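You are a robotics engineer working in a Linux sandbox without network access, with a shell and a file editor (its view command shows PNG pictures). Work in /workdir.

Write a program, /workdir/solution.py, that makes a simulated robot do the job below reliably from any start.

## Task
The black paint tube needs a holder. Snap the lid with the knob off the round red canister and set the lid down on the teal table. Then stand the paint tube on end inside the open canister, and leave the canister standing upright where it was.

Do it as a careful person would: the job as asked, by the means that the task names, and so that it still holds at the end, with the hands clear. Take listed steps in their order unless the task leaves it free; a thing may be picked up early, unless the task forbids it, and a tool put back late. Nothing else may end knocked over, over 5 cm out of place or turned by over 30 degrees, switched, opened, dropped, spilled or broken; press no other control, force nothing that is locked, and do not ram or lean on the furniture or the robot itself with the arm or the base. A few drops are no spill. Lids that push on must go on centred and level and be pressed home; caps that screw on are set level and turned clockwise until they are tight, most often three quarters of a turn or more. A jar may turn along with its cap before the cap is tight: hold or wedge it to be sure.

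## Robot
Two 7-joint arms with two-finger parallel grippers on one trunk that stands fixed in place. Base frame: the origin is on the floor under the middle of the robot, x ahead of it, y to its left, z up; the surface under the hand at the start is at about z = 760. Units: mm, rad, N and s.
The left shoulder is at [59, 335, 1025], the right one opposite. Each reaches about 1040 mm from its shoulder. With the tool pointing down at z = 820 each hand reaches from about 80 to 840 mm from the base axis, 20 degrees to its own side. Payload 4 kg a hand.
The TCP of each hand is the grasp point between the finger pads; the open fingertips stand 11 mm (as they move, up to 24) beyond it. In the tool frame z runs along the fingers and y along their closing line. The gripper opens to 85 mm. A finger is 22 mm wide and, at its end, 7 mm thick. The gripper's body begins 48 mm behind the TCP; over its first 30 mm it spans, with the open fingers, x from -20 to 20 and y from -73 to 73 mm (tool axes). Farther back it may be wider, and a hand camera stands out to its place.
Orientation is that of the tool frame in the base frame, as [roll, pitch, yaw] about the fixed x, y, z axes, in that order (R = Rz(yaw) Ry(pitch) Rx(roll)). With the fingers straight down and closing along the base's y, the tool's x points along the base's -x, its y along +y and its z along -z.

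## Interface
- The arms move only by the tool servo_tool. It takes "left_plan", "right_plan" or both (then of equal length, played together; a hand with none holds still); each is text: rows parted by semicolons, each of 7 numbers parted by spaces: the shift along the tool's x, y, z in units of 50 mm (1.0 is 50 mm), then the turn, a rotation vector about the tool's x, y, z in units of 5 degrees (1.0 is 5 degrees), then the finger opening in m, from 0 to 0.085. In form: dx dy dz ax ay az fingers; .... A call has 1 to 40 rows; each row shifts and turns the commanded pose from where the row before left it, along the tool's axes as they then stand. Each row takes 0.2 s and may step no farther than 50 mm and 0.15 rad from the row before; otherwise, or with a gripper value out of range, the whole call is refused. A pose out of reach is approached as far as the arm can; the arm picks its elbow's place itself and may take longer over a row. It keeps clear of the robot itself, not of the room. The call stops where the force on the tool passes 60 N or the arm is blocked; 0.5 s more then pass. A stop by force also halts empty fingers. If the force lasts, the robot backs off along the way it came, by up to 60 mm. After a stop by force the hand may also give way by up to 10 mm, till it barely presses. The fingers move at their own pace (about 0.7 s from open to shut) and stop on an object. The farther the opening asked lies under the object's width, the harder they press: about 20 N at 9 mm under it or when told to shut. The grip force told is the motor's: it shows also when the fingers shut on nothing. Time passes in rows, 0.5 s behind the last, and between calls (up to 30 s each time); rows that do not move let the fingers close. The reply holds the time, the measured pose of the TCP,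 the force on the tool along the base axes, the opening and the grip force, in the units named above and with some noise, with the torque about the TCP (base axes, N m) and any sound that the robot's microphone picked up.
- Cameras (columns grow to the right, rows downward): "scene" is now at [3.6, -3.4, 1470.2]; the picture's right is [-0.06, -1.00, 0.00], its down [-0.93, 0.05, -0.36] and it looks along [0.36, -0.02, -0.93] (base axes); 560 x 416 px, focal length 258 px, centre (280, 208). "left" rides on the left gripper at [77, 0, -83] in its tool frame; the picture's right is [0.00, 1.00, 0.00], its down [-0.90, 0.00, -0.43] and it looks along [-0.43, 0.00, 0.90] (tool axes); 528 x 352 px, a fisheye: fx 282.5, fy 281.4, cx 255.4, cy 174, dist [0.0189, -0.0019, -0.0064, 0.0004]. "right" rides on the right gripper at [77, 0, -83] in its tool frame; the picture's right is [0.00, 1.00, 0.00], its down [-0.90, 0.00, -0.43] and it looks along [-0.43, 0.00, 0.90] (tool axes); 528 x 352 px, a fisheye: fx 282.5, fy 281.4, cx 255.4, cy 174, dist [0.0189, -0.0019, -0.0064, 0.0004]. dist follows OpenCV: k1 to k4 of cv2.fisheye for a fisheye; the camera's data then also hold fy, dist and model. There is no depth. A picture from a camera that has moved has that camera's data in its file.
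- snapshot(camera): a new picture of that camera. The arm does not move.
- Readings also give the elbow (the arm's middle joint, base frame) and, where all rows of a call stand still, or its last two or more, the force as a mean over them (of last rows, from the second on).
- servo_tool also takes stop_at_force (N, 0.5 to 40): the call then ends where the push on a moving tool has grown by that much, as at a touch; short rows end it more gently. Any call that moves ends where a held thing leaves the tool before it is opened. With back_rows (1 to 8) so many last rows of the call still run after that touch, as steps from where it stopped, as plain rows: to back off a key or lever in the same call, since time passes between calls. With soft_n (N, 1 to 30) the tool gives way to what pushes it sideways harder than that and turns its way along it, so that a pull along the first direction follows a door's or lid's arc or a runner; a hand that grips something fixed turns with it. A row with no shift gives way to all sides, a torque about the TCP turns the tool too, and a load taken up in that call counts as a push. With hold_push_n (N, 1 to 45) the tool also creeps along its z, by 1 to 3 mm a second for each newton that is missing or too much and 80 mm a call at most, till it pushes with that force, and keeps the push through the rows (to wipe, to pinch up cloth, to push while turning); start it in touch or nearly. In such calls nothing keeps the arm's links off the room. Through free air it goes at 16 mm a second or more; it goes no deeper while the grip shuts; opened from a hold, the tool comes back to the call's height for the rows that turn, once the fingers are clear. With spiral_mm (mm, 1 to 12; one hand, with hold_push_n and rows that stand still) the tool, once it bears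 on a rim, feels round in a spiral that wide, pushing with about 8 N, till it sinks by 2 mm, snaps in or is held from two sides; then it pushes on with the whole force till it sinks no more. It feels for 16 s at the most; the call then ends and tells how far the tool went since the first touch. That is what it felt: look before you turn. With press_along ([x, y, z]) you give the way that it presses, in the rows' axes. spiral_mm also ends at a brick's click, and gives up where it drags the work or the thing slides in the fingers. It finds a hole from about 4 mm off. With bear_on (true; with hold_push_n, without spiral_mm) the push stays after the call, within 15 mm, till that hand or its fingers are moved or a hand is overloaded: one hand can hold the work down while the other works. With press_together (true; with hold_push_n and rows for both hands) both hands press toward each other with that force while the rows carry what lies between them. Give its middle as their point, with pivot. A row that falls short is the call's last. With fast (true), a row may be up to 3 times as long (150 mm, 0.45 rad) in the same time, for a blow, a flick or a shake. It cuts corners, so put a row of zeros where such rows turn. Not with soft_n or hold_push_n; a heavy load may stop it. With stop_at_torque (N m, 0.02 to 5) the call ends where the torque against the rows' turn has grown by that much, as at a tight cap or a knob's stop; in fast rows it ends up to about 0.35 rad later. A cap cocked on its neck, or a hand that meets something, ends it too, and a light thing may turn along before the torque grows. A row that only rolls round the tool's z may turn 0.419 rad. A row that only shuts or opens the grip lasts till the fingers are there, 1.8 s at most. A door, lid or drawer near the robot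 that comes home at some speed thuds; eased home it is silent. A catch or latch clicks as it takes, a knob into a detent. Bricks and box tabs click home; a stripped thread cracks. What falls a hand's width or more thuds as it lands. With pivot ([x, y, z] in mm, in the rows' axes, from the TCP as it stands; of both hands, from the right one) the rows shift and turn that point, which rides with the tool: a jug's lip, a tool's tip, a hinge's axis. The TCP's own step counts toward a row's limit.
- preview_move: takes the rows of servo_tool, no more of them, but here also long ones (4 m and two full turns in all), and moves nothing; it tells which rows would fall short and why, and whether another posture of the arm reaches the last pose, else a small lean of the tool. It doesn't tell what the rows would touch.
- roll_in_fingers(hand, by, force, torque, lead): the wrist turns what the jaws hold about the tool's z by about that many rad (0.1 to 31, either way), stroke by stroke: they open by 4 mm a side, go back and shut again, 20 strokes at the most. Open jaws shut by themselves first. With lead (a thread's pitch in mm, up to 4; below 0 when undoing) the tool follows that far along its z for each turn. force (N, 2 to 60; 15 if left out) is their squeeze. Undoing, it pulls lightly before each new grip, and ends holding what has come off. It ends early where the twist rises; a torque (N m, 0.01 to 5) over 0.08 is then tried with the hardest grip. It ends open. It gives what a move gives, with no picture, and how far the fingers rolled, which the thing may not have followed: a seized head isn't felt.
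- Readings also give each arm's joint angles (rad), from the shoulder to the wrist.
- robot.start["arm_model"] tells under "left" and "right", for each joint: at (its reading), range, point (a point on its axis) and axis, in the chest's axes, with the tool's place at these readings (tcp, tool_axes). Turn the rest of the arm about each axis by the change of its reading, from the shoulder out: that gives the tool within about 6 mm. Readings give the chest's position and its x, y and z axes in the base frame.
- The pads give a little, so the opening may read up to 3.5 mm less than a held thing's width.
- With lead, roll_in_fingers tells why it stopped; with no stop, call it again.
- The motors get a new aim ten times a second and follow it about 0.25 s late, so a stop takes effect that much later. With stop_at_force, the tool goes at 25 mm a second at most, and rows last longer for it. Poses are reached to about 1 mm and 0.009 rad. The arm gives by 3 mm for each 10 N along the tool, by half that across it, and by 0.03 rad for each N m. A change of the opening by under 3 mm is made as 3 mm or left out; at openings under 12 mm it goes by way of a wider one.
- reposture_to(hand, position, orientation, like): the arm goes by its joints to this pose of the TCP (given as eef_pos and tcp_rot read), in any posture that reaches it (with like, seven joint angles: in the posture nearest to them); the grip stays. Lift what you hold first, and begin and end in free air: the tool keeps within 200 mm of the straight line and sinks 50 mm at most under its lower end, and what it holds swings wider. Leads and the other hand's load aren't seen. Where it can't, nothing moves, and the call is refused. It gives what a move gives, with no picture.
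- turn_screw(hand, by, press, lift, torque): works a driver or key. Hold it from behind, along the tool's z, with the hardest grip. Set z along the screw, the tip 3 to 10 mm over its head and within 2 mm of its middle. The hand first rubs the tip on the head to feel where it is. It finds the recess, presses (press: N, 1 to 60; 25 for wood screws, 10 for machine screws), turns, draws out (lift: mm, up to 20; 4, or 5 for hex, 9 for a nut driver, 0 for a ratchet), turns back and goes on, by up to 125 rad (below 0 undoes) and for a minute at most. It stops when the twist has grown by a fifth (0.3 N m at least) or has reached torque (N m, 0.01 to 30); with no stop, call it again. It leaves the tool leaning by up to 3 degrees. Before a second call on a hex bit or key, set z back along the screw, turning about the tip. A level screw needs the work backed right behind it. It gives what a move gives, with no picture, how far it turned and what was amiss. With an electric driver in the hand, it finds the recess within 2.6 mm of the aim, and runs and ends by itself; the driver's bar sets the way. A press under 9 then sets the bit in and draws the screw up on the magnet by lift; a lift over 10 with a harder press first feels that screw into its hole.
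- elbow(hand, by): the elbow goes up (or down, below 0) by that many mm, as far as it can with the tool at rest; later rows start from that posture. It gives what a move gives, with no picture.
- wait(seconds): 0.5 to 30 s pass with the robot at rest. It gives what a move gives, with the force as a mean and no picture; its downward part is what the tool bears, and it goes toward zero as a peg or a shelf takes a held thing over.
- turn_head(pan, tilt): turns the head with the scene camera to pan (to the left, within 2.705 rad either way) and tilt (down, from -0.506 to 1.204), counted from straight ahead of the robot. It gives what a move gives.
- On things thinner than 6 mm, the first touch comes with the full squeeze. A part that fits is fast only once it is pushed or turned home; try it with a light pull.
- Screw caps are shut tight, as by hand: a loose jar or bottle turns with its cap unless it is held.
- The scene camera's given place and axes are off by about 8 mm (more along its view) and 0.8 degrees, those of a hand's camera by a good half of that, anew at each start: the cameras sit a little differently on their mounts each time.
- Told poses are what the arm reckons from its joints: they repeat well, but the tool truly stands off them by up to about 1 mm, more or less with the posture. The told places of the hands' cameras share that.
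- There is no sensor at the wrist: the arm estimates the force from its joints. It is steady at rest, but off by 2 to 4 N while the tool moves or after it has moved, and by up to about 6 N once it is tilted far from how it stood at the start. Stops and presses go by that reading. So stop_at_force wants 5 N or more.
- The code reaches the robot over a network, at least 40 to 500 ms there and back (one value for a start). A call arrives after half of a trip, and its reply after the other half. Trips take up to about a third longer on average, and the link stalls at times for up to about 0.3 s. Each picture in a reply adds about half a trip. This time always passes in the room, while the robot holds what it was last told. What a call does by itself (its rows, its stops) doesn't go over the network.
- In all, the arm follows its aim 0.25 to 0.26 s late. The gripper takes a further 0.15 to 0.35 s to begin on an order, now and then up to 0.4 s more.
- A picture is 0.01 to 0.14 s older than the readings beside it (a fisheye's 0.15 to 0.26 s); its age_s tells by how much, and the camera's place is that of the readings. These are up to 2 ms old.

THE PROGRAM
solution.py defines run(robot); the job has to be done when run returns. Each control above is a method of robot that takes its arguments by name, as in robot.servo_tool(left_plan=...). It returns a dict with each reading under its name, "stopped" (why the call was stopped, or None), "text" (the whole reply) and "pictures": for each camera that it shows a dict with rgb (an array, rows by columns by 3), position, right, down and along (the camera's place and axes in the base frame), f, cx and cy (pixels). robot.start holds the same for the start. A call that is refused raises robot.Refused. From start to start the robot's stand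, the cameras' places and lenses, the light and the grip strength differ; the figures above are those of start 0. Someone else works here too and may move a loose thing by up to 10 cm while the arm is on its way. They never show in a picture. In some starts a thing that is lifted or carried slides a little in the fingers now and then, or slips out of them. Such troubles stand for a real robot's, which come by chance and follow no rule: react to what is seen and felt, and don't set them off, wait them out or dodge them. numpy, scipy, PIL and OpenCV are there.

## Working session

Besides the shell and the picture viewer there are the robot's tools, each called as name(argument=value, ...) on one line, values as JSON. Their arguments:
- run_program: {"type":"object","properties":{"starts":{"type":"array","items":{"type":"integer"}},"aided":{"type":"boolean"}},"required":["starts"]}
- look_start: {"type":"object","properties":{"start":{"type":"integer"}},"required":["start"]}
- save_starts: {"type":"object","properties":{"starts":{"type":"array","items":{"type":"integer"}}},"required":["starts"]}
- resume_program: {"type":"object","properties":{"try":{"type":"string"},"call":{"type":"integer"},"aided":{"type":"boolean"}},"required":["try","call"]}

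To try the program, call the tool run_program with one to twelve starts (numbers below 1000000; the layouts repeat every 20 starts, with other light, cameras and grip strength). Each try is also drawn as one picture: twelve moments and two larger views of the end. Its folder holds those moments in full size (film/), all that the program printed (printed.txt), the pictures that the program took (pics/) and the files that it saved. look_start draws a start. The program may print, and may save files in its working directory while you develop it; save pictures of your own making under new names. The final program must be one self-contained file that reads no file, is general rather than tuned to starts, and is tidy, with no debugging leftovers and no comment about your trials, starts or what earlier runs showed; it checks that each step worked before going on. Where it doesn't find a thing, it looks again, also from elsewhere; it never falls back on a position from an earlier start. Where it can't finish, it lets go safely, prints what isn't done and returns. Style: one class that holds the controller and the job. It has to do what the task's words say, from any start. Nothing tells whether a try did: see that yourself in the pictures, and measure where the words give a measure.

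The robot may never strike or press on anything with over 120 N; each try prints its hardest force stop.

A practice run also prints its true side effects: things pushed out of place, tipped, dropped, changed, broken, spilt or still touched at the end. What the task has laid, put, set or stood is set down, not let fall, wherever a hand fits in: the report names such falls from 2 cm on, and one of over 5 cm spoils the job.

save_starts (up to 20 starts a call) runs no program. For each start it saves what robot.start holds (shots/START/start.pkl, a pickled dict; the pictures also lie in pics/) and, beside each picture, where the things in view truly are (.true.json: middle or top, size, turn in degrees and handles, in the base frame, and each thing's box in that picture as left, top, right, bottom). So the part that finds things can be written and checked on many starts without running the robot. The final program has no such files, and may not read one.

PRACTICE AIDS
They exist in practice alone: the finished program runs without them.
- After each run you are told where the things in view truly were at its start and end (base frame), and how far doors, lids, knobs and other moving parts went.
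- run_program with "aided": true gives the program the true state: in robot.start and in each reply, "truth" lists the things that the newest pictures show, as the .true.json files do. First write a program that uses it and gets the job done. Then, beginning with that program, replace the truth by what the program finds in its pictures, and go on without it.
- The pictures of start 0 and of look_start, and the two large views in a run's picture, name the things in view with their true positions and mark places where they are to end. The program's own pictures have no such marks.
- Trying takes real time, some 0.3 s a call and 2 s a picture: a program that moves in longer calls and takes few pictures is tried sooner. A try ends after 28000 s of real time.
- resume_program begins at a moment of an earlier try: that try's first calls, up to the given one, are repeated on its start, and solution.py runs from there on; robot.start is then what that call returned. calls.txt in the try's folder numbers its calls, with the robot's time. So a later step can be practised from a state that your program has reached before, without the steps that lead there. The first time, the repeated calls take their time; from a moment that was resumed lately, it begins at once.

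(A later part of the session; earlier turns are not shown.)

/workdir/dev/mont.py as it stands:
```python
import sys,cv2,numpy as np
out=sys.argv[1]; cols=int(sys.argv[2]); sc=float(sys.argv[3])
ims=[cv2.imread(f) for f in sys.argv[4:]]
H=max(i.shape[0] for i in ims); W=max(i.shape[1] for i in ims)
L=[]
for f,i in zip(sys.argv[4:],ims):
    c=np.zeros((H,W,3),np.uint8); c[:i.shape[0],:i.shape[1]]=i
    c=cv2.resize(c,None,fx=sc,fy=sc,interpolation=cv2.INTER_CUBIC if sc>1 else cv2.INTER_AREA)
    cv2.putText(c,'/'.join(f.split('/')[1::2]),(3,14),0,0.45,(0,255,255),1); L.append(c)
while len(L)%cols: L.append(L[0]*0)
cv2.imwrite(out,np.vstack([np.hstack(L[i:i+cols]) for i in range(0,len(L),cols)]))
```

View /workdir/runs/086_start139/film.png

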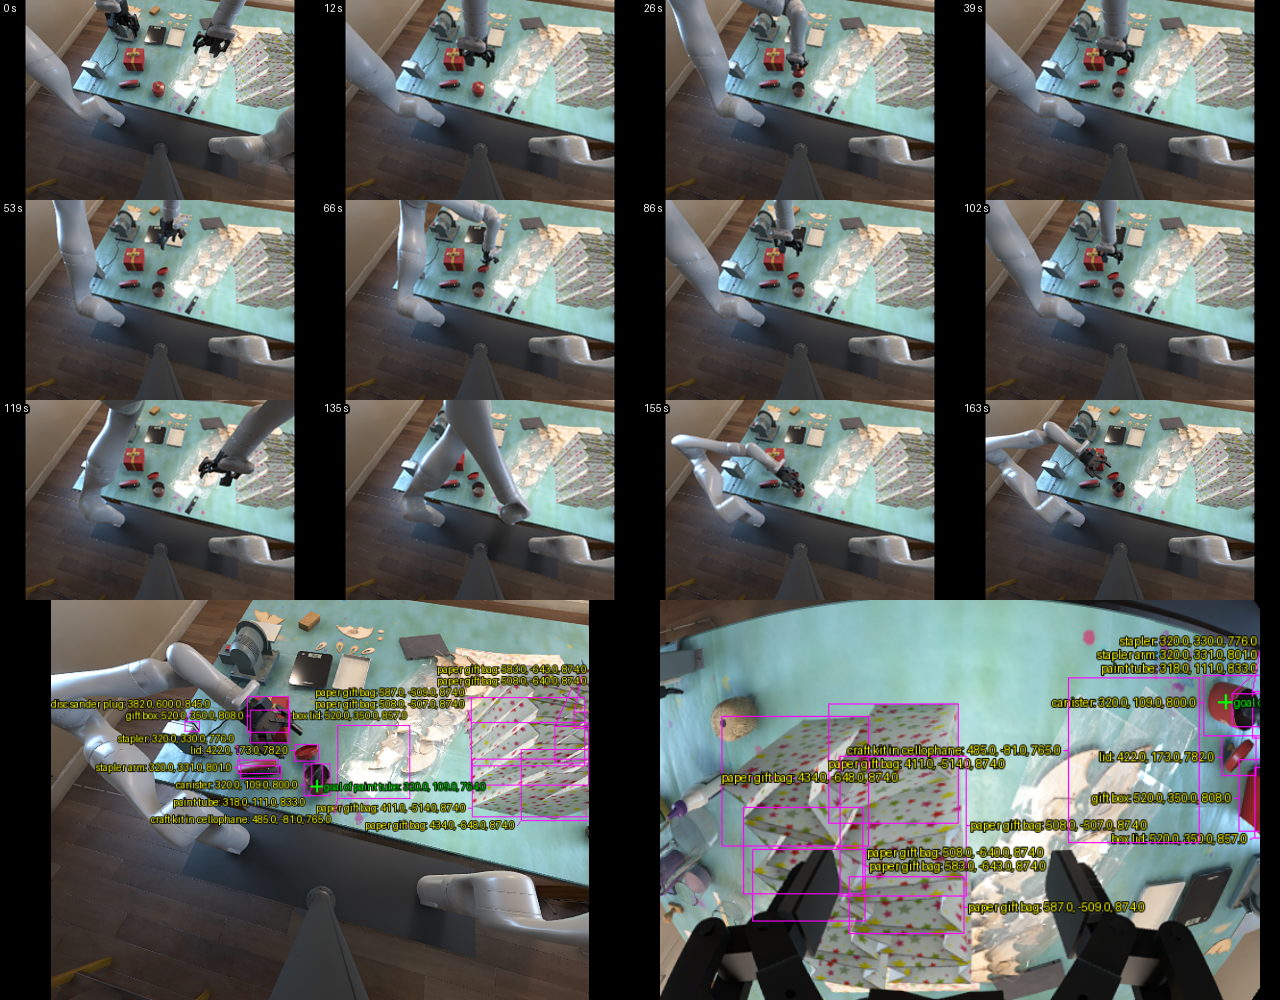

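View /workdir/runs/086_start145/film.png

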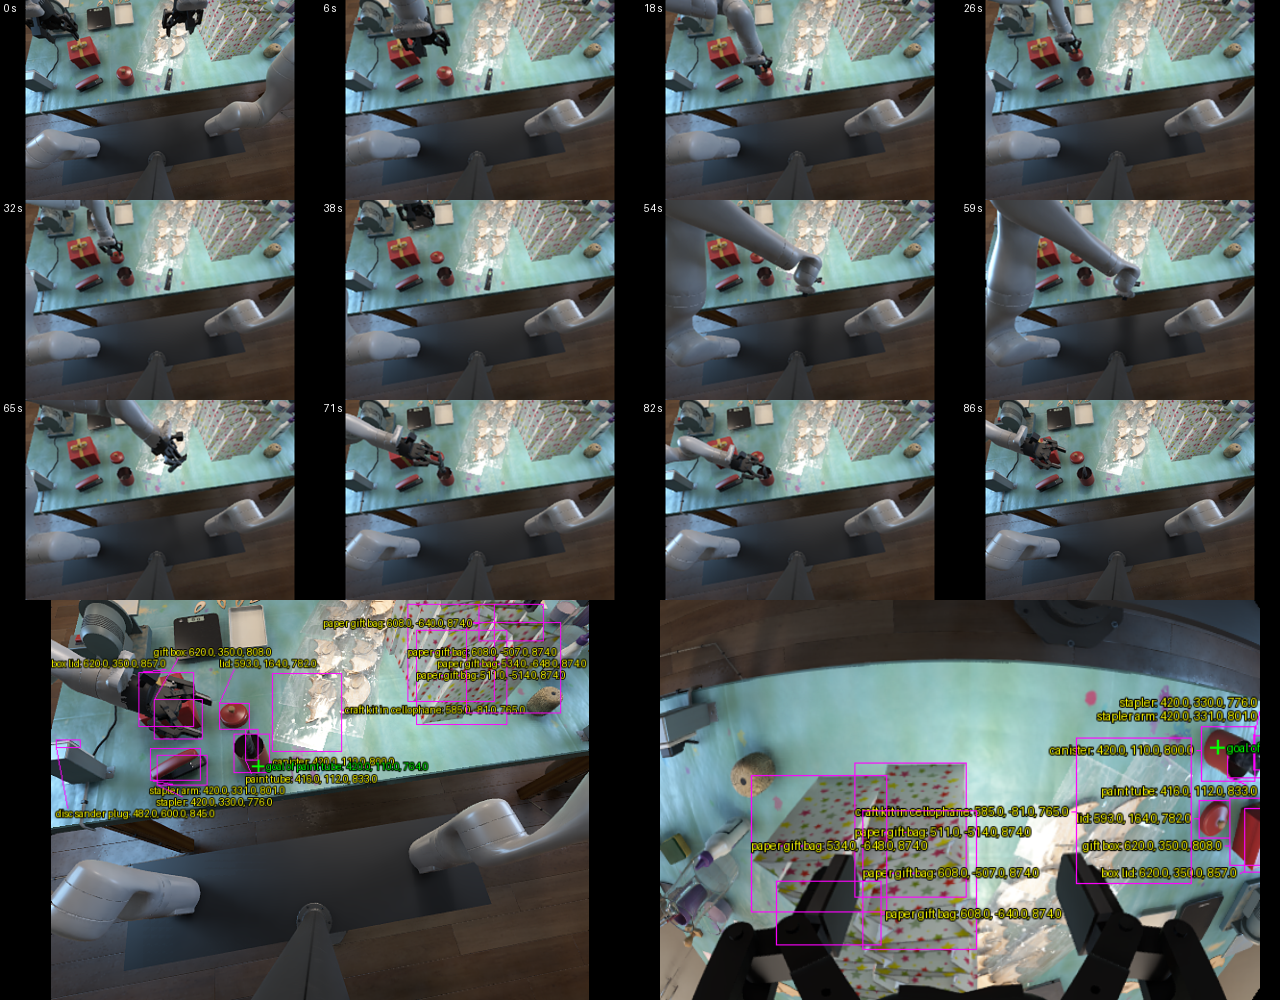

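run_program(starts=[146,147,148,149,150,151,152,153,154,155,156,157])

```text
start 146: the program ran to its end; ended at 82 s after 57 calls; force stops 0; side effects: none; picture: runs/087_start146/film.png
truly, at the start (base frame, mm): canister middle [370.0, 110.0, 800.0], turned 90.0 degrees; paint tube middle [329.0, -140.0, 775.0], turned 160.0 degrees; oval tin top [370.0, 110.0, 764.0], turned 90.0 degrees; box lid middle [570.0, 350.0, 857.0], turned 102.0 degrees; craft kit in cellophane middle [535.0, -81.0, 765.0], turned 66.0 degrees; craft kit in cellophane middle [554.0, -208.0, 768.0], turned 68.0 degrees; stapler arm middle [369.0, 331.0, 801.0], turned to -0.0 degrees (shut 0.0, open 9.0); lid middle [370.0, 110.0, 848.0], turned 90.0 degrees; gift box middle [570.0, 350.0, 808.0], turned 102.0 degrees; stapler middle [370.0, 330.0, 776.0], turned 110.0 degrees; craft kit in cellophane middle [691.0, -127.0, 771.0], turned 66.0 degrees; craft kit in cellophane middle [677.0, -270.0, 773.0], turned 75.0 degrees; disc sander plug middle [432.0, 600.0, 845.0], turned 90.0 degrees; paper gift bag middle [558.0, -506.0, 874.0]; paper gift bag middle [462.0, -514.0, 874.0]; paper gift bag middle [637.0, -508.0, 874.0]
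truly, at the end (base frame, mm): canister middle [370.0, 110.0, 800.0], turned 90.0 degrees; paint tube middle [368.0, 110.0, 833.0], turned -116.0 degrees; oval tin top [370.0, 110.0, 764.0], turned 90.0 degrees; stapler arm middle [369.0, 331.0, 801.0], turned to -0.0 degrees (shut 0.0, open 9.0); lid middle [540.0, 159.0, 782.0], turned 90.0 degrees; stapler middle [370.0, 330.0, 776.0], turned 110.0 degrees; box lid middle [570.0, 350.0, 857.0], turned 102.0 degrees; gift box middle [570.0, 350.0, 808.0], turned 102.0 degrees; paper gift bag middle [462.0, -514.0, 874.0]; paper gift bag middle [558.0, -506.0, 874.0]; paper gift bag middle [484.0, -647.0, 874.0]; craft kit in cellophane middle [535.0, -81.0, 765.0], turned 66.0 degrees; paper gift bag middle [558.0, -639.0, 874.0]; paper gift bag middle [637.0, -508.0, 874.0]; disc sander plug middle [432.0, 600.0, 845.0], turned 90.0 degrees
truly, parts that move: stapler arm turns from 0 (shut) to 9 (open) degrees: -0 at the start, -0 to -0 on the way, -0 at the end
Done: the lid lies on the table and the paint tube stands in the canister.

start 147: the program ran to its end; ended at 87 s after 57 calls; force stops 0; side effects: none; picture: runs/087_start147/film.png
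truly, at the start (base frame, mm): canister middle [320.0, 110.0, 800.0], turned 90.0 degrees; paint tube middle [279.0, -140.0, 775.0], turned 160.0 degrees; oval tin top [320.0, 110.0, 764.0], turned 90.0 degrees; craft kit in cellophane middle [485.0, -81.0, 765.0], turned 66.0 degrees; craft kit in cellophane middle [504.0, -208.0, 768.0], turned 68.0 degrees; craft kit in cellophane middle [641.0, -127.0, 771.0], turned 66.0 degrees; box lid middle [520.0, 350.0, 857.0], turned 102.0 degrees; lid middle [320.0, 110.0, 848.0], turned 90.0 degrees; stapler arm middle [319.0, 331.0, 801.0], turned to -0.0 degrees (shut 0.0, open 9.0); craft kit in cellophane middle [627.0, -270.0, 773.0], turned 75.0 degrees; gift box middle [520.0, 350.0, 808.0], turned 102.0 degrees; stapler middle [320.0, 330.0, 776.0], turned 110.0 degrees; paper gift bag middle [508.0, -506.0, 874.0]; paper gift bag middle [587.0, -508.0, 874.0]; disc sander plug middle [382.0, 600.0, 845.0], turned 90.0 degrees; craft kit in cellophane middle [818.0, -203.0, 774.0], turned 63.0 degrees
truly, at the end (base frame, mm): canister middle [320.0, 110.0, 800.0], turned 90.0 degrees; paint tube middle [316.0, 111.0, 833.0], turned -120.0 degrees; oval tin top [320.0, 110.0, 764.0], turned 90.0 degrees; stapler arm middle [319.0, 331.0, 801.0], turned to -0.0 degrees (shut 0.0, open 9.0); lid middle [493.0, 156.0, 782.0], turned 90.0 degrees; stapler middle [320.0, 330.0, 776.0], turned 110.0 degrees; box lid middle [520.0, 350.0, 857.0], turned 102.0 degrees; gift box middle [520.0, 350.0, 808.0], turned 102.0 degrees; paper gift bag middle [412.0, -514.0, 874.0]; paper gift bag middle [508.0, -506.0, 874.0]; paper gift bag middle [434.0, -647.0, 874.0]; paper gift bag middle [587.0, -508.0, 874.0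]; paper gift bag middle [508.0, -639.0, 874.0]; craft kit in cellophane middle [485.0, -81.0, 765.0], turned 66.0 degrees; disc sander plug middle [382.0, 600.0, 845.0], turned 90.0 degrees; paper gift bag middle [583.0, -643.0, 874.0]
truly, parts that move: stapler arm turns from 0 (shut) to 9 (open) degrees: -0 at the start, -0 to -0 on the way, -0 at the end
Done: the lid lies on the table and the paint tube stands in the canister.

start 148: the program ran to its end; ended at 85 s after 57 calls; force stops 0; side effects: none; picture: runs/087_start148/film.png
truly, at the start (base frame, mm): canister middle [370.0, 60.0, 800.0], turned 90.0 degrees; paint tube middle [329.0, -190.0, 775.0], turned 160.0 degrees; craft kit in cellophane middle [535.0, -131.0, 765.0], turned 66.0 degrees; lid middle [370.0, 60.0, 848.0], turned 90.0 degrees; craft kit in cellophane middle [554.0, -258.0, 768.0], turned 68.0 degrees; box lid middle [570.0, 300.0, 857.0], turned 102.0 degrees; stapler arm middle [369.0, 281.0, 801.0], turned to -0.0 degrees (shut 0.0, open 9.0); stapler middle [370.0, 280.0, 776.0], turned 110.0 degrees; craft kit in cellophane middle [691.0, -177.0, 771.0], turned 66.0 degrees; gift box middle [570.0, 300.0, 808.0], turned 102.0 degrees; craft kit in cellophane middle [677.0, -320.0, 773.0], turned 75.0 degrees; paper gift bag middle [558.0, -556.0, 874.0]; paper gift bag middle [462.0, -564.0, 874.0]; paper gift bag middle [637.0, -558.0, 874.0]; disc sander plug middle [432.0, 550.0, 845.0], turned 90.0 degrees; paper gift bag middle [707.0, -552.0, 874.0]
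truly, at the end (base frame, mm): canister middle [369.0, 61.0, 800.0], turned 89.0 degrees; paint tube middle [366.0, 63.0, 833.0], turned -118.0 degrees; oval tin top [369.0, 61.0, 764.0], turned 89.0 degrees; stapler arm middle [369.0, 281.0, 801.0], turned to -0.0 degrees (shut 0.0, open 9.0); lid middle [536.0, 116.0, 782.0], turned 90.0 degrees; stapler middle [370.0, 280.0, 776.0], turned 110.0 degrees; box lid middle [570.0, 300.0, 857.0], turned 102.0 degrees; gift box middle [570.0, 300.0, 808.0], turned 102.0 degrees; paper gift bag middle [462.0, -564.0, 874.0]; paper gift bag middle [558.0, -556.0, 874.0]; craft kit in cellophane middle [535.0, -131.0, 765.0], turned 66.0 degrees; paper gift bag middle [484.0, -697.0, 874.0]; paper gift bag middle [637.0, -558.0, 874.0]; paper gift bag middle [558.0, -689.0, 874.0]
truly, parts that move: stapler arm turns from 0 (shut) to 9 (open) degrees: -0 at the start, -0 to -0 on the way, -0 at the end
Done: the lid lies on the table and the paint tube stands in the canister.

start 149: the program ran to its end; ended at 84 s after 57 calls; force stops 0; side effects: none; picture: runs/087_start149/film.png
truly, at the start (base frame, mm): canister middle [420.0, 110.0, 800.0], turned 90.0 degrees; paint tube middle [379.0, -140.0, 775.0], turned 160.0 degrees; oval tin top [420.0, 110.0, 764.0], turned 90.0 degrees; lid middle [420.0, 110.0, 848.0], turned 90.0 degrees; box lid middle [620.0, 350.0, 857.0], turned 102.0 degrees; stapler arm middle [420.0, 331.0, 801.0], turned to -0.0 degrees (shut 0.0, open 9.0); craft kit in cellophane middle [604.0, -208.0, 768.0], turned 68.0 degrees; craft kit in cellophane middle [585.0, -81.0, 765.0], turned 66.0 degrees; gift box middle [620.0, 350.0, 808.0], turned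 102.0 degrees; stapler middle [420.0, 330.0, 776.0], turned 110.0 degrees; paper gift bag middle [511.0, -514.0, 874.0]; paper gift bag middle [608.0, -507.0, 874.0]; craft kit in cellophane middle [727.0, -270.0, 773.0], turned 75.0 degrees; craft kit in cellophane middle [741.0, -127.0, 771.0], turned 66.0 degrees; paper gift bag middle [687.0, -509.0, 874.0]; disc sander plug middle [482.0, 600.0, 845.0], turned 90.0 degrees
truly, at the end (base frame, mm): canister middle [420.0, 109.0, 800.0], turned 91.0 degrees; paint tube middle [419.0, 108.0, 833.0], turned -118.0 degrees; oval tin top [420.0, 109.0, 764.0], turned 91.0 degrees; stapler arm middle [420.0, 331.0, 801.0], turned to -0.0 degrees (shut 0.0, open 9.0); lid middle [599.0, 155.0, 782.0], turned 91.0 degrees; stapler middle [420.0, 330.0, 776.0], turned 110.0 degrees; box lid middle [620.0, 350.0, 857.0], turned 102.0 degrees; gift box middle [620.0, 350.0, 808.0], turned 102.0 degrees; paper gift bag middle [511.0, -514.0, 874.0]; craft kit in cellophane middle [585.0, -81.0, 765.0], turned 66.0 degrees; paper gift bag middle [608.0, -507.0, 874.0]; paper gift bag middle [534.0, -648.0, 874.0]; paper gift bag middle [608.0, -640.0, 874.0]
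truly, parts that move: stapler arm turns from 0 (shut) to 9 (open) degrees: -0 at the start, -0 to -0 on the way, -0 at the end
Done: the lid lies on the table and the paint tube stands in the canister.

start 150: the program ran to its end; ended at 105 s after 57 calls; force stops 0; side effects: none; picture: runs/087_start150/film.png
truly, at the start (base frame, mm): canister middle [370.0, 110.0, 800.0], turned 90.0 degrees; paint tube middle [329.0, -140.0, 775.0], turned 160.0 degrees; oval tin top [370.0, 110.0, 764.0], turned 90.0 degrees; craft kit in cellophane middle [554.0, -208.0, 768.0], turned 68.0 degrees; box lid middle [570.0, 350.0, 857.0], turned 102.0 degrees; craft kit in cellophane middle [535.0, -81.0, 765.0], turned 66.0 degrees; stapler arm middle [370.0, 331.0, 801.0], turned to -0.0 degrees (shut 0.0, open 9.0); gift box middle [570.0, 350.0, 808.0], turned 102.0 degrees; lid middle [370.0, 110.0, 848.0], turned 90.0 degrees; stapler middle [370.0, 330.0, 776.0], turned 110.0 degrees; craft kit in cellophane middle [691.0, -127.0, 771.0], turned 66.0 degrees; craft kit in cellophane middle [677.0, -270.0, 773.0], turned 75.0 degrees; paper gift bag middle [558.0, -507.0, 874.0]; paper gift bag middle [461.0, -514.0, 874.0]; paper gift bag middle [637.0, -509.0, 874.0]; disc sander plug middle [432.0, 600.0, 845.0], turned 90.0 degrees
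truly, at the end (base frame, mm): canister middle [370.0, 109.0, 800.0], turned 90.0 degrees; paint tube middle [366.0, 107.0, 833.0], turned -109.0 degrees; oval tin top [370.0, 109.0, 764.0], turned 90.0 degrees; stapler arm middle [370.0, 331.0, 801.0], turned to -0.0 degrees (shut 0.0, open 9.0); lid middle [549.0, 157.0, 782.0], turned 90.0 degrees; stapler middle [370.0, 330.0, 776.0], turned 110.0 degrees; box lid middle [570.0, 350.0, 857.0], turned 102.0 degrees; gift box middle [570.0, 350.0, 808.0], turned 102.0 degrees; paper gift bag middle [461.0, -514.0, 874.0]; paper gift bag middle [558.0, -507.0, 874.0]; paper gift bag middle [484.0, -648.0, 874.0]; craft kit in cellophane middle [535.0, -81.0, 765.0], turned 66.0 degrees; paper gift bag middle [558.0, -640.0, 874.0]; paper gift bag middle [637.0, -509.0, 874.0]; disc sander plug middle [432.0, 600.0, 845.0], turned 90.0 degrees
truly, parts that move: stapler arm turns from 0 (shut) to 9 (open) degrees: -0 at the start, -0 to -0 on the way, -0 at the end
Done: the lid lies on the table and the paint tube stands in the canister.

start 151: the program ran to its end; ended at 96 s after 57 calls; force stops 0; side effects: none; picture: runs/087_start151/film.png
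truly, at the start (base frame, mm): canister middle [320.0, 110.0, 800.0], turned 90.0 degrees; paint tube middle [279.0, -140.0, 775.0], turned 160.0 degrees; oval tin top [320.0, 110.0, 764.0], turned 90.0 degrees; box lid middle [520.0, 350.0, 857.0], turned 102.0 degrees; gift box middle [520.0, 350.0, 808.0], turned 102.0 degrees; stapler arm middle [320.0, 331.0, 801.0], turned to -0.0 degrees (shut 0.0, open 9.0); stapler middle [320.0, 330.0, 776.0], turned 110.0 degrees; disc sander plug middle [382.0, 600.0, 845.0], turned 90.0 degrees; disc sander cord middle [543.0, 572.0, 768.0]; lid middle [320.0, 110.0, 848.0], turned 90.0 degrees; craft kit in cellophane middle [485.0, -81.0, 765.0], turned 66.0 degrees; craft kit in cellophane middle [504.0, -208.0, 768.0], turned 68.0 degrees; craft kit in cellophane middle [641.0, -127.0, 771.0], turned 66.0 degrees; craft kit in cellophane middle [627.0, -270.0, 773.0], turned 75.0 degrees; kitchen scale middle [870.0, 280.0, 769.0], turned 94.0 degrees; paper gift bag middle [508.0, -507.0, 874.0]
truly, at the end (base frame, mm): canister middle [320.0, 108.0, 800.0], turned 89.0 degrees; paint tube middle [316.0, 107.0, 833.0], turned -123.0 degrees; oval tin top [320.0, 108.0, 764.0], turned 89.0 degrees; stapler arm middle [320.0, 331.0, 801.0], turned to -0.0 degrees (shut 0.0, open 9.0); lid middle [491.0, 156.0, 782.0], turned 90.0 degrees; stapler middle [320.0, 330.0, 776.0], turned 110.0 degrees; box lid middle [520.0, 350.0, 857.0], turned 102.0 degrees; gift box middle [520.0, 350.0, 808.0], turned 102.0 degrees; paper gift bag middle [411.0, -514.0, 874.0]; paper gift bag middle [508.0, -507.0, 874.0]; paper gift bag middle [434.0, -648.0, 874.0]; paper gift bag middle [587.0, -509.0, 874.0]; craft kit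 in cellophane middle [485.0, -81.0, 765.0], turned 66.0 degrees; paper gift bag middle [508.0, -640.0, 874.0]; paper gift bag middle [583.0, -643.0, 874.0]; disc sander plug middle [382.0, 600.0, 845.0], turned 90.0 degrees
truly, parts that move: stapler arm turns from 0 (shut) to 9 (open) degrees: -0 at the start, -0 to -0 on the way, -0 at the end; sanding disc turns from 0 (shut) to 360 (open) degrees: 0 at the start, 0 to 0 on the way, 0 at the end
Done: the lid lies on the table and the paint tube stands in the canister.

start 152: the program ran to its end; ended at 94 s after 57 calls; force stops 0; side effects: none; picture: runs/087_start152/film.png
truly, at the start (base frame, mm): canister middle [420.0, 110.0, 800.0], turned 90.0 degrees; paint tube middle [379.0, -140.0, 775.0], turned 160.0 degrees; stapler arm middle [419.0, 331.0, 801.0], turned to -0.0 degrees (shut 0.0, open 9.0); box lid middle [620.0, 350.0, 857.0], turned 102.0 degrees; lid middle [420.0, 110.0, 848.0], turned 90.0 degrees; stapler middle [420.0, 330.0, 776.0], turned 110.0 degrees; gift box middle [620.0, 350.0, 808.0], turned 102.0 degrees; craft kit in cellophane middle [585.0, -81.0, 765.0], turned 66.0 degrees; craft kit in cellophane middle [604.0, -208.0, 768.0], turned 68.0 degrees; disc sander plug middle [482.0, 600.0, 845.0], turned 90.0 degrees; disc sander cord middle [643.0, 572.0, 768.0]; craft kit in cellophane middle [741.0, -127.0, 771.0], turned 66.0 degrees
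truly, at the end (base frame, mm): canister middle [420.0, 110.0, 800.0], turned 91.0 degrees; paint tube middle [415.0, 113.0, 833.0], turned -124.0 degrees; oval tin top [420.0, 110.0, 764.0], turned 91.0 degrees; stapler arm middle [419.0, 331.0, 801.0], turned to -0.0 degrees (shut 0.0, open 9.0); lid middle [598.0, 156.0, 782.0], turned 91.0 degrees; stapler middle [420.0, 330.0, 776.0], turned 110.0 degrees; box lid middle [620.0, 350.0, 857.0], turned 102.0 degrees; gift box middle [620.0, 350.0, 808.0], turned 102.0 degrees; paper gift bag middle [512.0, -514.0, 874.0]; craft kit in cellophane middle [585.0, -81.0, 765.0], turned 66.0 degrees; paper gift bag middle [608.0, -506.0, 874.0]; paper gift bag middle [534.0, -647.0, 874.0]; disc sander plug middle [482.0, 600.0, 845.0], turned 90.0 degrees; paper gift bag middle [608.0, -639.0, 874.0]
truly, parts that move: stapler arm turns from 0 (shut) to 9 (open) degrees: -0 at the start, -0 to -0 on the way, -0 at the end
Done: the lid lies on the table and the paint tube stands in the canister.

start 153: the program ran to its end; ended at 101 s after 57 calls; force stops 0; side effects: none; picture: runs/087_start153/film.png
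truly, at the start (base frame, mm): canister middle [370.0, 110.0, 800.0], turned 90.0 degrees; paint tube middle [329.0, -140.0, 775.0], turned 160.0 degrees; lid middle [370.0, 110.0, 848.0], turned 90.0 degrees; craft kit in cellophane middle [535.0, -81.0, 765.0], turned 66.0 degrees; box lid middle [570.0, 350.0, 857.0], turned 102.0 degrees; stapler arm middle [370.0, 331.0, 801.0], turned to -0.0 degrees (shut 0.0, open 9.0); craft kit in cellophane middle [554.0, -208.0, 768.0], turned 68.0 degrees; stapler middle [370.0, 330.0, 776.0], turned 110.0 degrees; gift box middle [570.0, 350.0, 808.0], turned 102.0 degrees; craft kit in cellophane middle [691.0, -127.0, 771.0], turned 66.0 degrees; craft kit in cellophane middle [677.0, -270.0, 773.0], turned 75.0 degrees
truly, at the end (base frame, mm): canister middle [370.0, 109.0, 800.0], turned 90.0 degrees; paint tube middle [369.0, 112.0, 833.0], turned -126.0 degrees; oval tin top [370.0, 109.0, 764.0], turned 90.0 degrees; stapler arm middle [370.0, 331.0, 801.0], turned to -0.0 degrees (shut 0.0, open 9.0); lid middle [546.0, 156.0, 782.0], turned 91.0 degrees; stapler middle [370.0, 330.0, 776.0], turned 110.0 degrees; box lid middle [570.0, 350.0, 857.0], turned 102.0 degrees; gift box middle [570.0, 350.0, 808.0], turned 102.0 degrees; paper gift bag middle [461.0, -514.0, 874.0]; paper gift bag middle [558.0, -507.0, 874.0]; paper gift bag middle [484.0, -648.0, 874.0]; craft kit in cellophane middle [535.0, -81.0, 765.0], turned 66.0 degrees; paper gift bag middle [558.0, -640.0, 874.0]; paper gift bag middle [637.0, -509.0, 874.0]; disc sander plug middle [432.0, 600.0, 845.0], turned 90.0 degrees
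truly, parts that move: stapler arm turns from 0 (shut) to 9 (open) degrees: -0 at the start, -0 to -0 on the way, -0 at the end
Done: the lid lies on the table and the paint tube stands in the canister.

start 154: the program ran to its end; ended at 100 s after 57 calls; force stops 0; side effects: none; picture: runs/087_start154/film.png
truly, at the start (base frame, mm): canister middle [320.0, 110.0, 800.0], turned 90.0 degrees; paint tube middle [279.0, -140.0, 775.0], turned 160.0 degrees; oval tin top [320.0, 110.0, 764.0], turned 90.0 degrees; craft kit in cellophane middle [485.0, -81.0, 765.0], turned 66.0 degrees; craft kit in cellophane middle [504.0, -208.0, 768.0], turned 68.0 degrees; craft kit in cellophane middle [641.0, -127.0, 771.0], turned 66.0 degrees; lid middle [320.0, 110.0, 848.0], turned 90.0 degrees; box lid middle [520.0, 350.0, 857.0], turned 102.0 degrees; craft kit in cellophane middle [627.0, -270.0, 773.0], turned 75.0 degrees; stapler arm middle [319.0, 331.0, 801.0], turned to -0.0 degrees (shut 0.0, open 9.0); gift box middle [520.0, 350.0, 808.0], turned 102.0 degrees; stapler middle [320.0, 330.0, 776.0], turned 110.0 degrees; paper gift bag middle [508.0, -506.0, 874.0]; paper gift bag middle [587.0, -508.0, 874.0]; paper gift bag middle [657.0, -502.0, 874.0]; craft kit in cellophane middle [818.0, -203.0, 774.0], turned 63.0 degrees
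truly, at the end (base frame, mm): canister middle [320.0, 109.0, 800.0], turned 90.0 degrees; paint tube middle [319.0, 110.0, 833.0], turned -118.0 degrees; oval tin top [320.0, 109.0, 764.0], turned 90.0 degrees; stapler arm middle [319.0, 331.0, 801.0], turned to -0.0 degrees (shut 0.0, open 9.0); lid middle [495.0, 159.0, 782.0], turned 90.0 degrees; stapler middle [320.0, 330.0, 776.0], turned 110.0 degrees; box lid middle [520.0, 350.0, 857.0], turned 102.0 degrees; gift box middle [520.0, 350.0, 808.0], turned 102.0 degrees; paper gift bag middle [412.0, -514.0, 874.0]; paper gift bag middle [508.0, -506.0, 874.0]; paper gift bag middle [434.0, -647.0, 874.0]; paper gift bag middle [587.0, -508.0, 874.0]; craft kit in cellophane middle [485.0, -81.0, 765.0], turned 66.0 degrees; paper gift bag middle [508.0, -639.0, 874.0]; disc sander plug middle [382.0, 600.0, 845.0], turned 90.0 degrees; paper gift bag middle [583.0, -643.0, 874.0]
truly, parts that move: stapler arm turns from 0 (shut) to 9 (open) degrees: -0 at the start, -0 to -0 on the way, -0 at the end
Done: the lid lies on the table and the paint tube stands in the canister.

start 155: the program ran to its end; ended at 187 s after 100 calls; force stops 0; side effects: none; picture: runs/087_start155/film.png
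truly, at the start (base frame, mm): canister middle [370.0, 110.0, 800.0], turned 90.0 degrees; paint tube middle [329.0, -140.0, 775.0], turned 160.0 degrees; lid middle [370.0, 110.0, 848.0], turned 90.0 degrees; box lid middle [570.0, 350.0, 857.0], turned 102.0 degrees; stapler arm middle [370.0, 331.0, 801.0], turned to -0.0 degrees (shut 0.0, open 9.0); craft kit in cellophane middle [535.0, -81.0, 765.0], turned 66.0 degrees; craft kit in cellophane middle [554.0, -208.0, 768.0], turned 68.0 degrees; stapler middle [370.0, 330.0, 776.0], turned 110.0 degrees; gift box middle [570.0, 350.0, 808.0], turned 102.0 degrees; craft kit in cellophane middle [691.0, -127.0, 771.0], turned 66.0 degrees; craft kit in cellophane middle [677.0, -270.0, 773.0], turned 75.0 degrees
truly, at the end (base frame, mm): canister middle [369.0, 108.0, 800.0], turned 90.0 degrees; paint tube middle [365.0, 108.0, 833.0], turned -124.0 degrees; oval tin top [369.0, 108.0, 764.0], turned 90.0 degrees; lid middle [486.0, 177.0, 782.0], turned -91.0 degrees; stapler arm middle [370.0, 331.0, 801.0], turned to -0.0 degrees (shut 0.0, open 9.0); stapler middle [370.0, 330.0, 776.0], turned 110.0 degrees; box lid middle [570.0, 350.0, 857.0], turned 102.0 degrees; gift box middle [570.0, 350.0, 808.0], turned 102.0 degrees; paper gift bag middle [461.0, -514.0, 874.0]; paper gift bag middle [558.0, -507.0, 874.0]; paper gift bag middle [484.0, -648.0, 874.0]; craft kit in cellophane middle [535.0, -81.0, 765.0], turned 66.0 degrees; paper gift bag middle [558.0, -640.0, 874.0]; paper gift bag middle [637.0, -509.0, 874.0]
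truly, parts that move: stapler arm turns from 0 (shut) to 9 (open) degrees: -0 at the start, -0 to -0 on the way, -0 at the end
Setback: what the hand held has slipped out
Done: the lid lies on the table and the paint tube stands in the canister.

start 156: the program ran to its end; ended at 85 s after 57 calls; force stops 0; side effects: none; picture: runs/087_start156/film.png
truly, at the start (base frame, mm): canister middle [320.0, 110.0, 800.0], turned 90.0 degrees; paint tube middle [279.0, -140.0, 775.0], turned 160.0 degrees; box lid middle [520.0, 350.0, 857.0], turned 102.0 degrees; gift box middle [520.0, 350.0, 808.0], turned 102.0 degrees; craft kit in cellophane middle [485.0, -81.0, 765.0], turned 66.0 degrees; lid middle [320.0, 110.0, 848.0], turned 90.0 degrees; stapler arm middle [319.0, 331.0, 801.0], turned to -0.0 degrees (shut 0.0, open 9.0); craft kit in cellophane middle [504.0, -208.0, 768.0], turned 68.0 degrees; stapler middle [320.0, 330.0, 776.0], turned 110.0 degrees; craft kit in cellophane middle [641.0, -127.0, 771.0], turned 66.0 degrees; craft kit in cellophane middle [627.0, -270.0, 773.0], turned 75.0 degrees; disc sander plug middle [382.0, 600.0, 845.0], turned 90.0 degrees; paper gift bag middle [508.0, -506.0, 874.0]; disc sander cord middle [543.0, 572.0, 768.0]; paper gift bag middle [412.0, -514.0, 874.0]
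truly, at the end (base frame, mm): canister middle [320.0, 110.0, 800.0], turned 90.0 degrees; paint tube middle [319.0, 112.0, 833.0], turned -127.0 degrees; oval tin top [320.0, 110.0, 764.0], turned 90.0 degrees; stapler arm middle [319.0, 331.0, 801.0], turned to -0.0 degrees (shut 0.0, open 9.0); lid middle [499.0, 157.0, 782.0], turned 90.0 degrees; stapler middle [320.0, 330.0, 776.0], turned 110.0 degrees; box lid middle [520.0, 350.0, 857.0], turned 102.0 degrees; gift box middle [520.0, 350.0, 808.0], turned 102.0 degrees; paper gift bag middle [412.0, -514.0, 874.0]; paper gift bag middle [508.0, -506.0, 874.0]; paper gift bag middle [434.0, -647.0, 874.0]; paper gift bag middle [587.0, -508.0, 874.0]; paper gift bag middle [508.0, -639.0, 874.0]; craft kit in cellophane middle [485.0, -81.0, 765.0], turned 66.0 degrees; disc sander plug middle [382.0, 600.0, 845.0], turned 90.0 degrees; paper gift bag middle [583.0, -643.0, 874.0]
truly, parts that move: stapler arm turns from 0 (shut) to 9 (open) degrees: -0 at the start, -0 to -0 on the way, -0 at the end
Done: the lid lies on the table and the paint tube stands in the canister.

start 157: the program ran to its end; ended at 81 s after 57 calls; force stops 0; side effects: none; picture: runs/087_start157/film.png
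truly, at the start (base frame, mm): canister middle [320.0, 110.0, 800.0], turned 90.0 degrees; paint tube middle [279.0, -140.0, 775.0], turned 160.0 degrees; box lid middle [520.0, 350.0, 857.0], turned 102.0 degrees; craft kit in cellophane middle [485.0, -81.0, 765.0], turned 66.0 degrees; gift box middle [520.0, 350.0, 808.0], turned 102.0 degrees; stapler arm middle [320.0, 331.0, 801.0], turned to -0.0 degrees (shut 0.0, open 9.0); craft kit in cellophane middle [504.0, -208.0, 768.0], turned 68.0 degrees; lid middle [320.0, 110.0, 848.0], turned 90.0 degrees; stapler middle [320.0, 330.0, 776.0], turned 110.0 degrees; craft kit in cellophane middle [641.0, -127.0, 771.0], turned 66.0 degrees; disc sander plug middle [382.0, 600.0, 845.0], turned 90.0 degrees; craft kit in cellophane middle [627.0, -270.0, 773.0], turned 75.0 degrees; paper gift bag middle [508.0, -507.0, 874.0]; paper gift bag middle [411.0, -514.0, 874.0]; disc sander cord middle [543.0, 572.0, 768.0]
truly, at the end (base frame, mm): canister middle [320.0, 109.0, 800.0], turned 91.0 degrees; paint tube middle [317.0, 111.0, 833.0], turned -119.0 degrees; oval tin top [320.0, 109.0, 764.0], turned 91.0 degrees; stapler arm middle [320.0, 331.0, 801.0], turned to -0.0 degrees (shut 0.0, open 9.0); lid middle [496.0, 164.0, 782.0], turned 91.0 degrees; stapler middle [320.0, 330.0, 776.0], turned 110.0 degrees; box lid middle [520.0, 350.0, 857.0], turned 102.0 degrees; gift box middle [520.0, 350.0, 808.0], turned 102.0 degrees; paper gift bag middle [411.0, -514.0, 874.0]; paper gift bag middle [508.0, -507.0, 874.0]; paper gift bag middle [434.0, -648.0, 874.0]; paper gift bag middle [587.0, -509.0, 874.0]; paper gift bag middle [508.0, -640.0, 874.0]; craft kit in cellophane middle [485.0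, -81.0, 765.0], turned 66.0 degrees; disc sander plug middle [382.0, 600.0, 845.0], turned 90.0 degrees; paper gift bag middle [583.0, -643.0, 874.0]
truly, parts that move: stapler arm turns from 0 (shut) to 9 (open) degrees: -0 at the start, -0 to -0 on the way, -0 at the end
Done: the lid lies on the table and the paint tube stands in the canister.
```

```bash
cd /workdir; R=runs/087_start155; cat $R/printed.txt; awk '{printf "%s:%s:%s ", $1,$2,substr($4,1,4)}' $R/calls.txt; echo; ls $R/pics | grep left.png | tr '\n' ' '; python dev/mont.py v/a.png 4 0.6 $(ls $R/pics/*_left.png | sed -n 5,16p)
```

```text
Setback: what the hand held has slipped out
Done: the lid lies on the table and the paint tube stands in the canister.
1:1.3:serv 2:5.4:serv 3:8.2:repo 4:8.4:snap 5:9.6:repo 6:9.9:snap 7:11.6:repo 8:11.8:snap 9:13.6:serv 10:13.8:snap 11:15.9:serv 12:18.6:serv 13:18.9:snap 14:21.0:serv 15:22.5:serv 16:24.3:serv 17:28.4:serv 18:29.7:wait 19:31.8:serv 20:33.5:serv 21:34.5:serv 22:36.5:serv 23:38.3:repo 24:38.6:snap 25:45.3:repo 26:45.6:snap 27:48.7:repo 28:49.9:serv 29:50.8:serv 30:51.1:snap 31:55.3:serv 32:57.5:serv 33:58.7:serv 34:59.0:snap 35:64.0:serv 36:69.6:repo 37:69.9:snap 38:76.4:repo 39:77.5:serv 40:78.7:serv 41:79.0:snap 42:83.3:serv 43:84.5:serv 44:85.6:serv 45:85.9:snap 46:88.9:serv 47:91.5:serv 48:93.5:serv 49:95.2:serv 50:96.8:serv 51:98.6:serv 52:99.7:serv 53:103.7:serv 54:104.9:wait 55:106.6:serv 56:108.5:serv 57:110.7:serv 58:116.9:repo 59:118.0:serv 60:119.2:serv 61:119.4:snap 62:124.5:serv 63:126.0:repo 64:126.3:snap 65:132.0:serv 66:133.1:serv 67:133.4:snap 68:137.5:serv 69:139.2:repo 70:139.5:snap 71:140.8:repo 72:141.1:snap 73:145.6:repo 74:145.8:snap 75:149.2:serv 76:150.5:serv 77:150.8:snap 78:153.4:serv 79:155.9:serv 80:156.2:snap 81:159.1:serv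 82:160.6:serv 83:160.8:prev 84:165.6:serv 85:166.9:serv 86:167.2:snap 87:170.0:serv 88:170.2:snap 89:171.4:serv 90:175.8:serv 91:176.0:snap 92:177.2:serv 93:179.3:serv 94:180.6:wait 95:180.8:snap 96:182.8:serv 97:184.1:serv 98:185.3:serv 99:186.5:serv 100:186.8:snap 
000_left.png 005_left.png 007_left.png 010_left.png 012_left.png 016_left.png 030_left.png 033_left.png 038_left.png 043_left.png 048_left.png 053_left.png 058_left.png 079_left.png 083_left.png 087_left.png 091_left.png 093_left.png 095_left.png 099_left.png 102_left.png 109_left.png 112_left.png 115_left.png 120_left.png 125_left.png 
```

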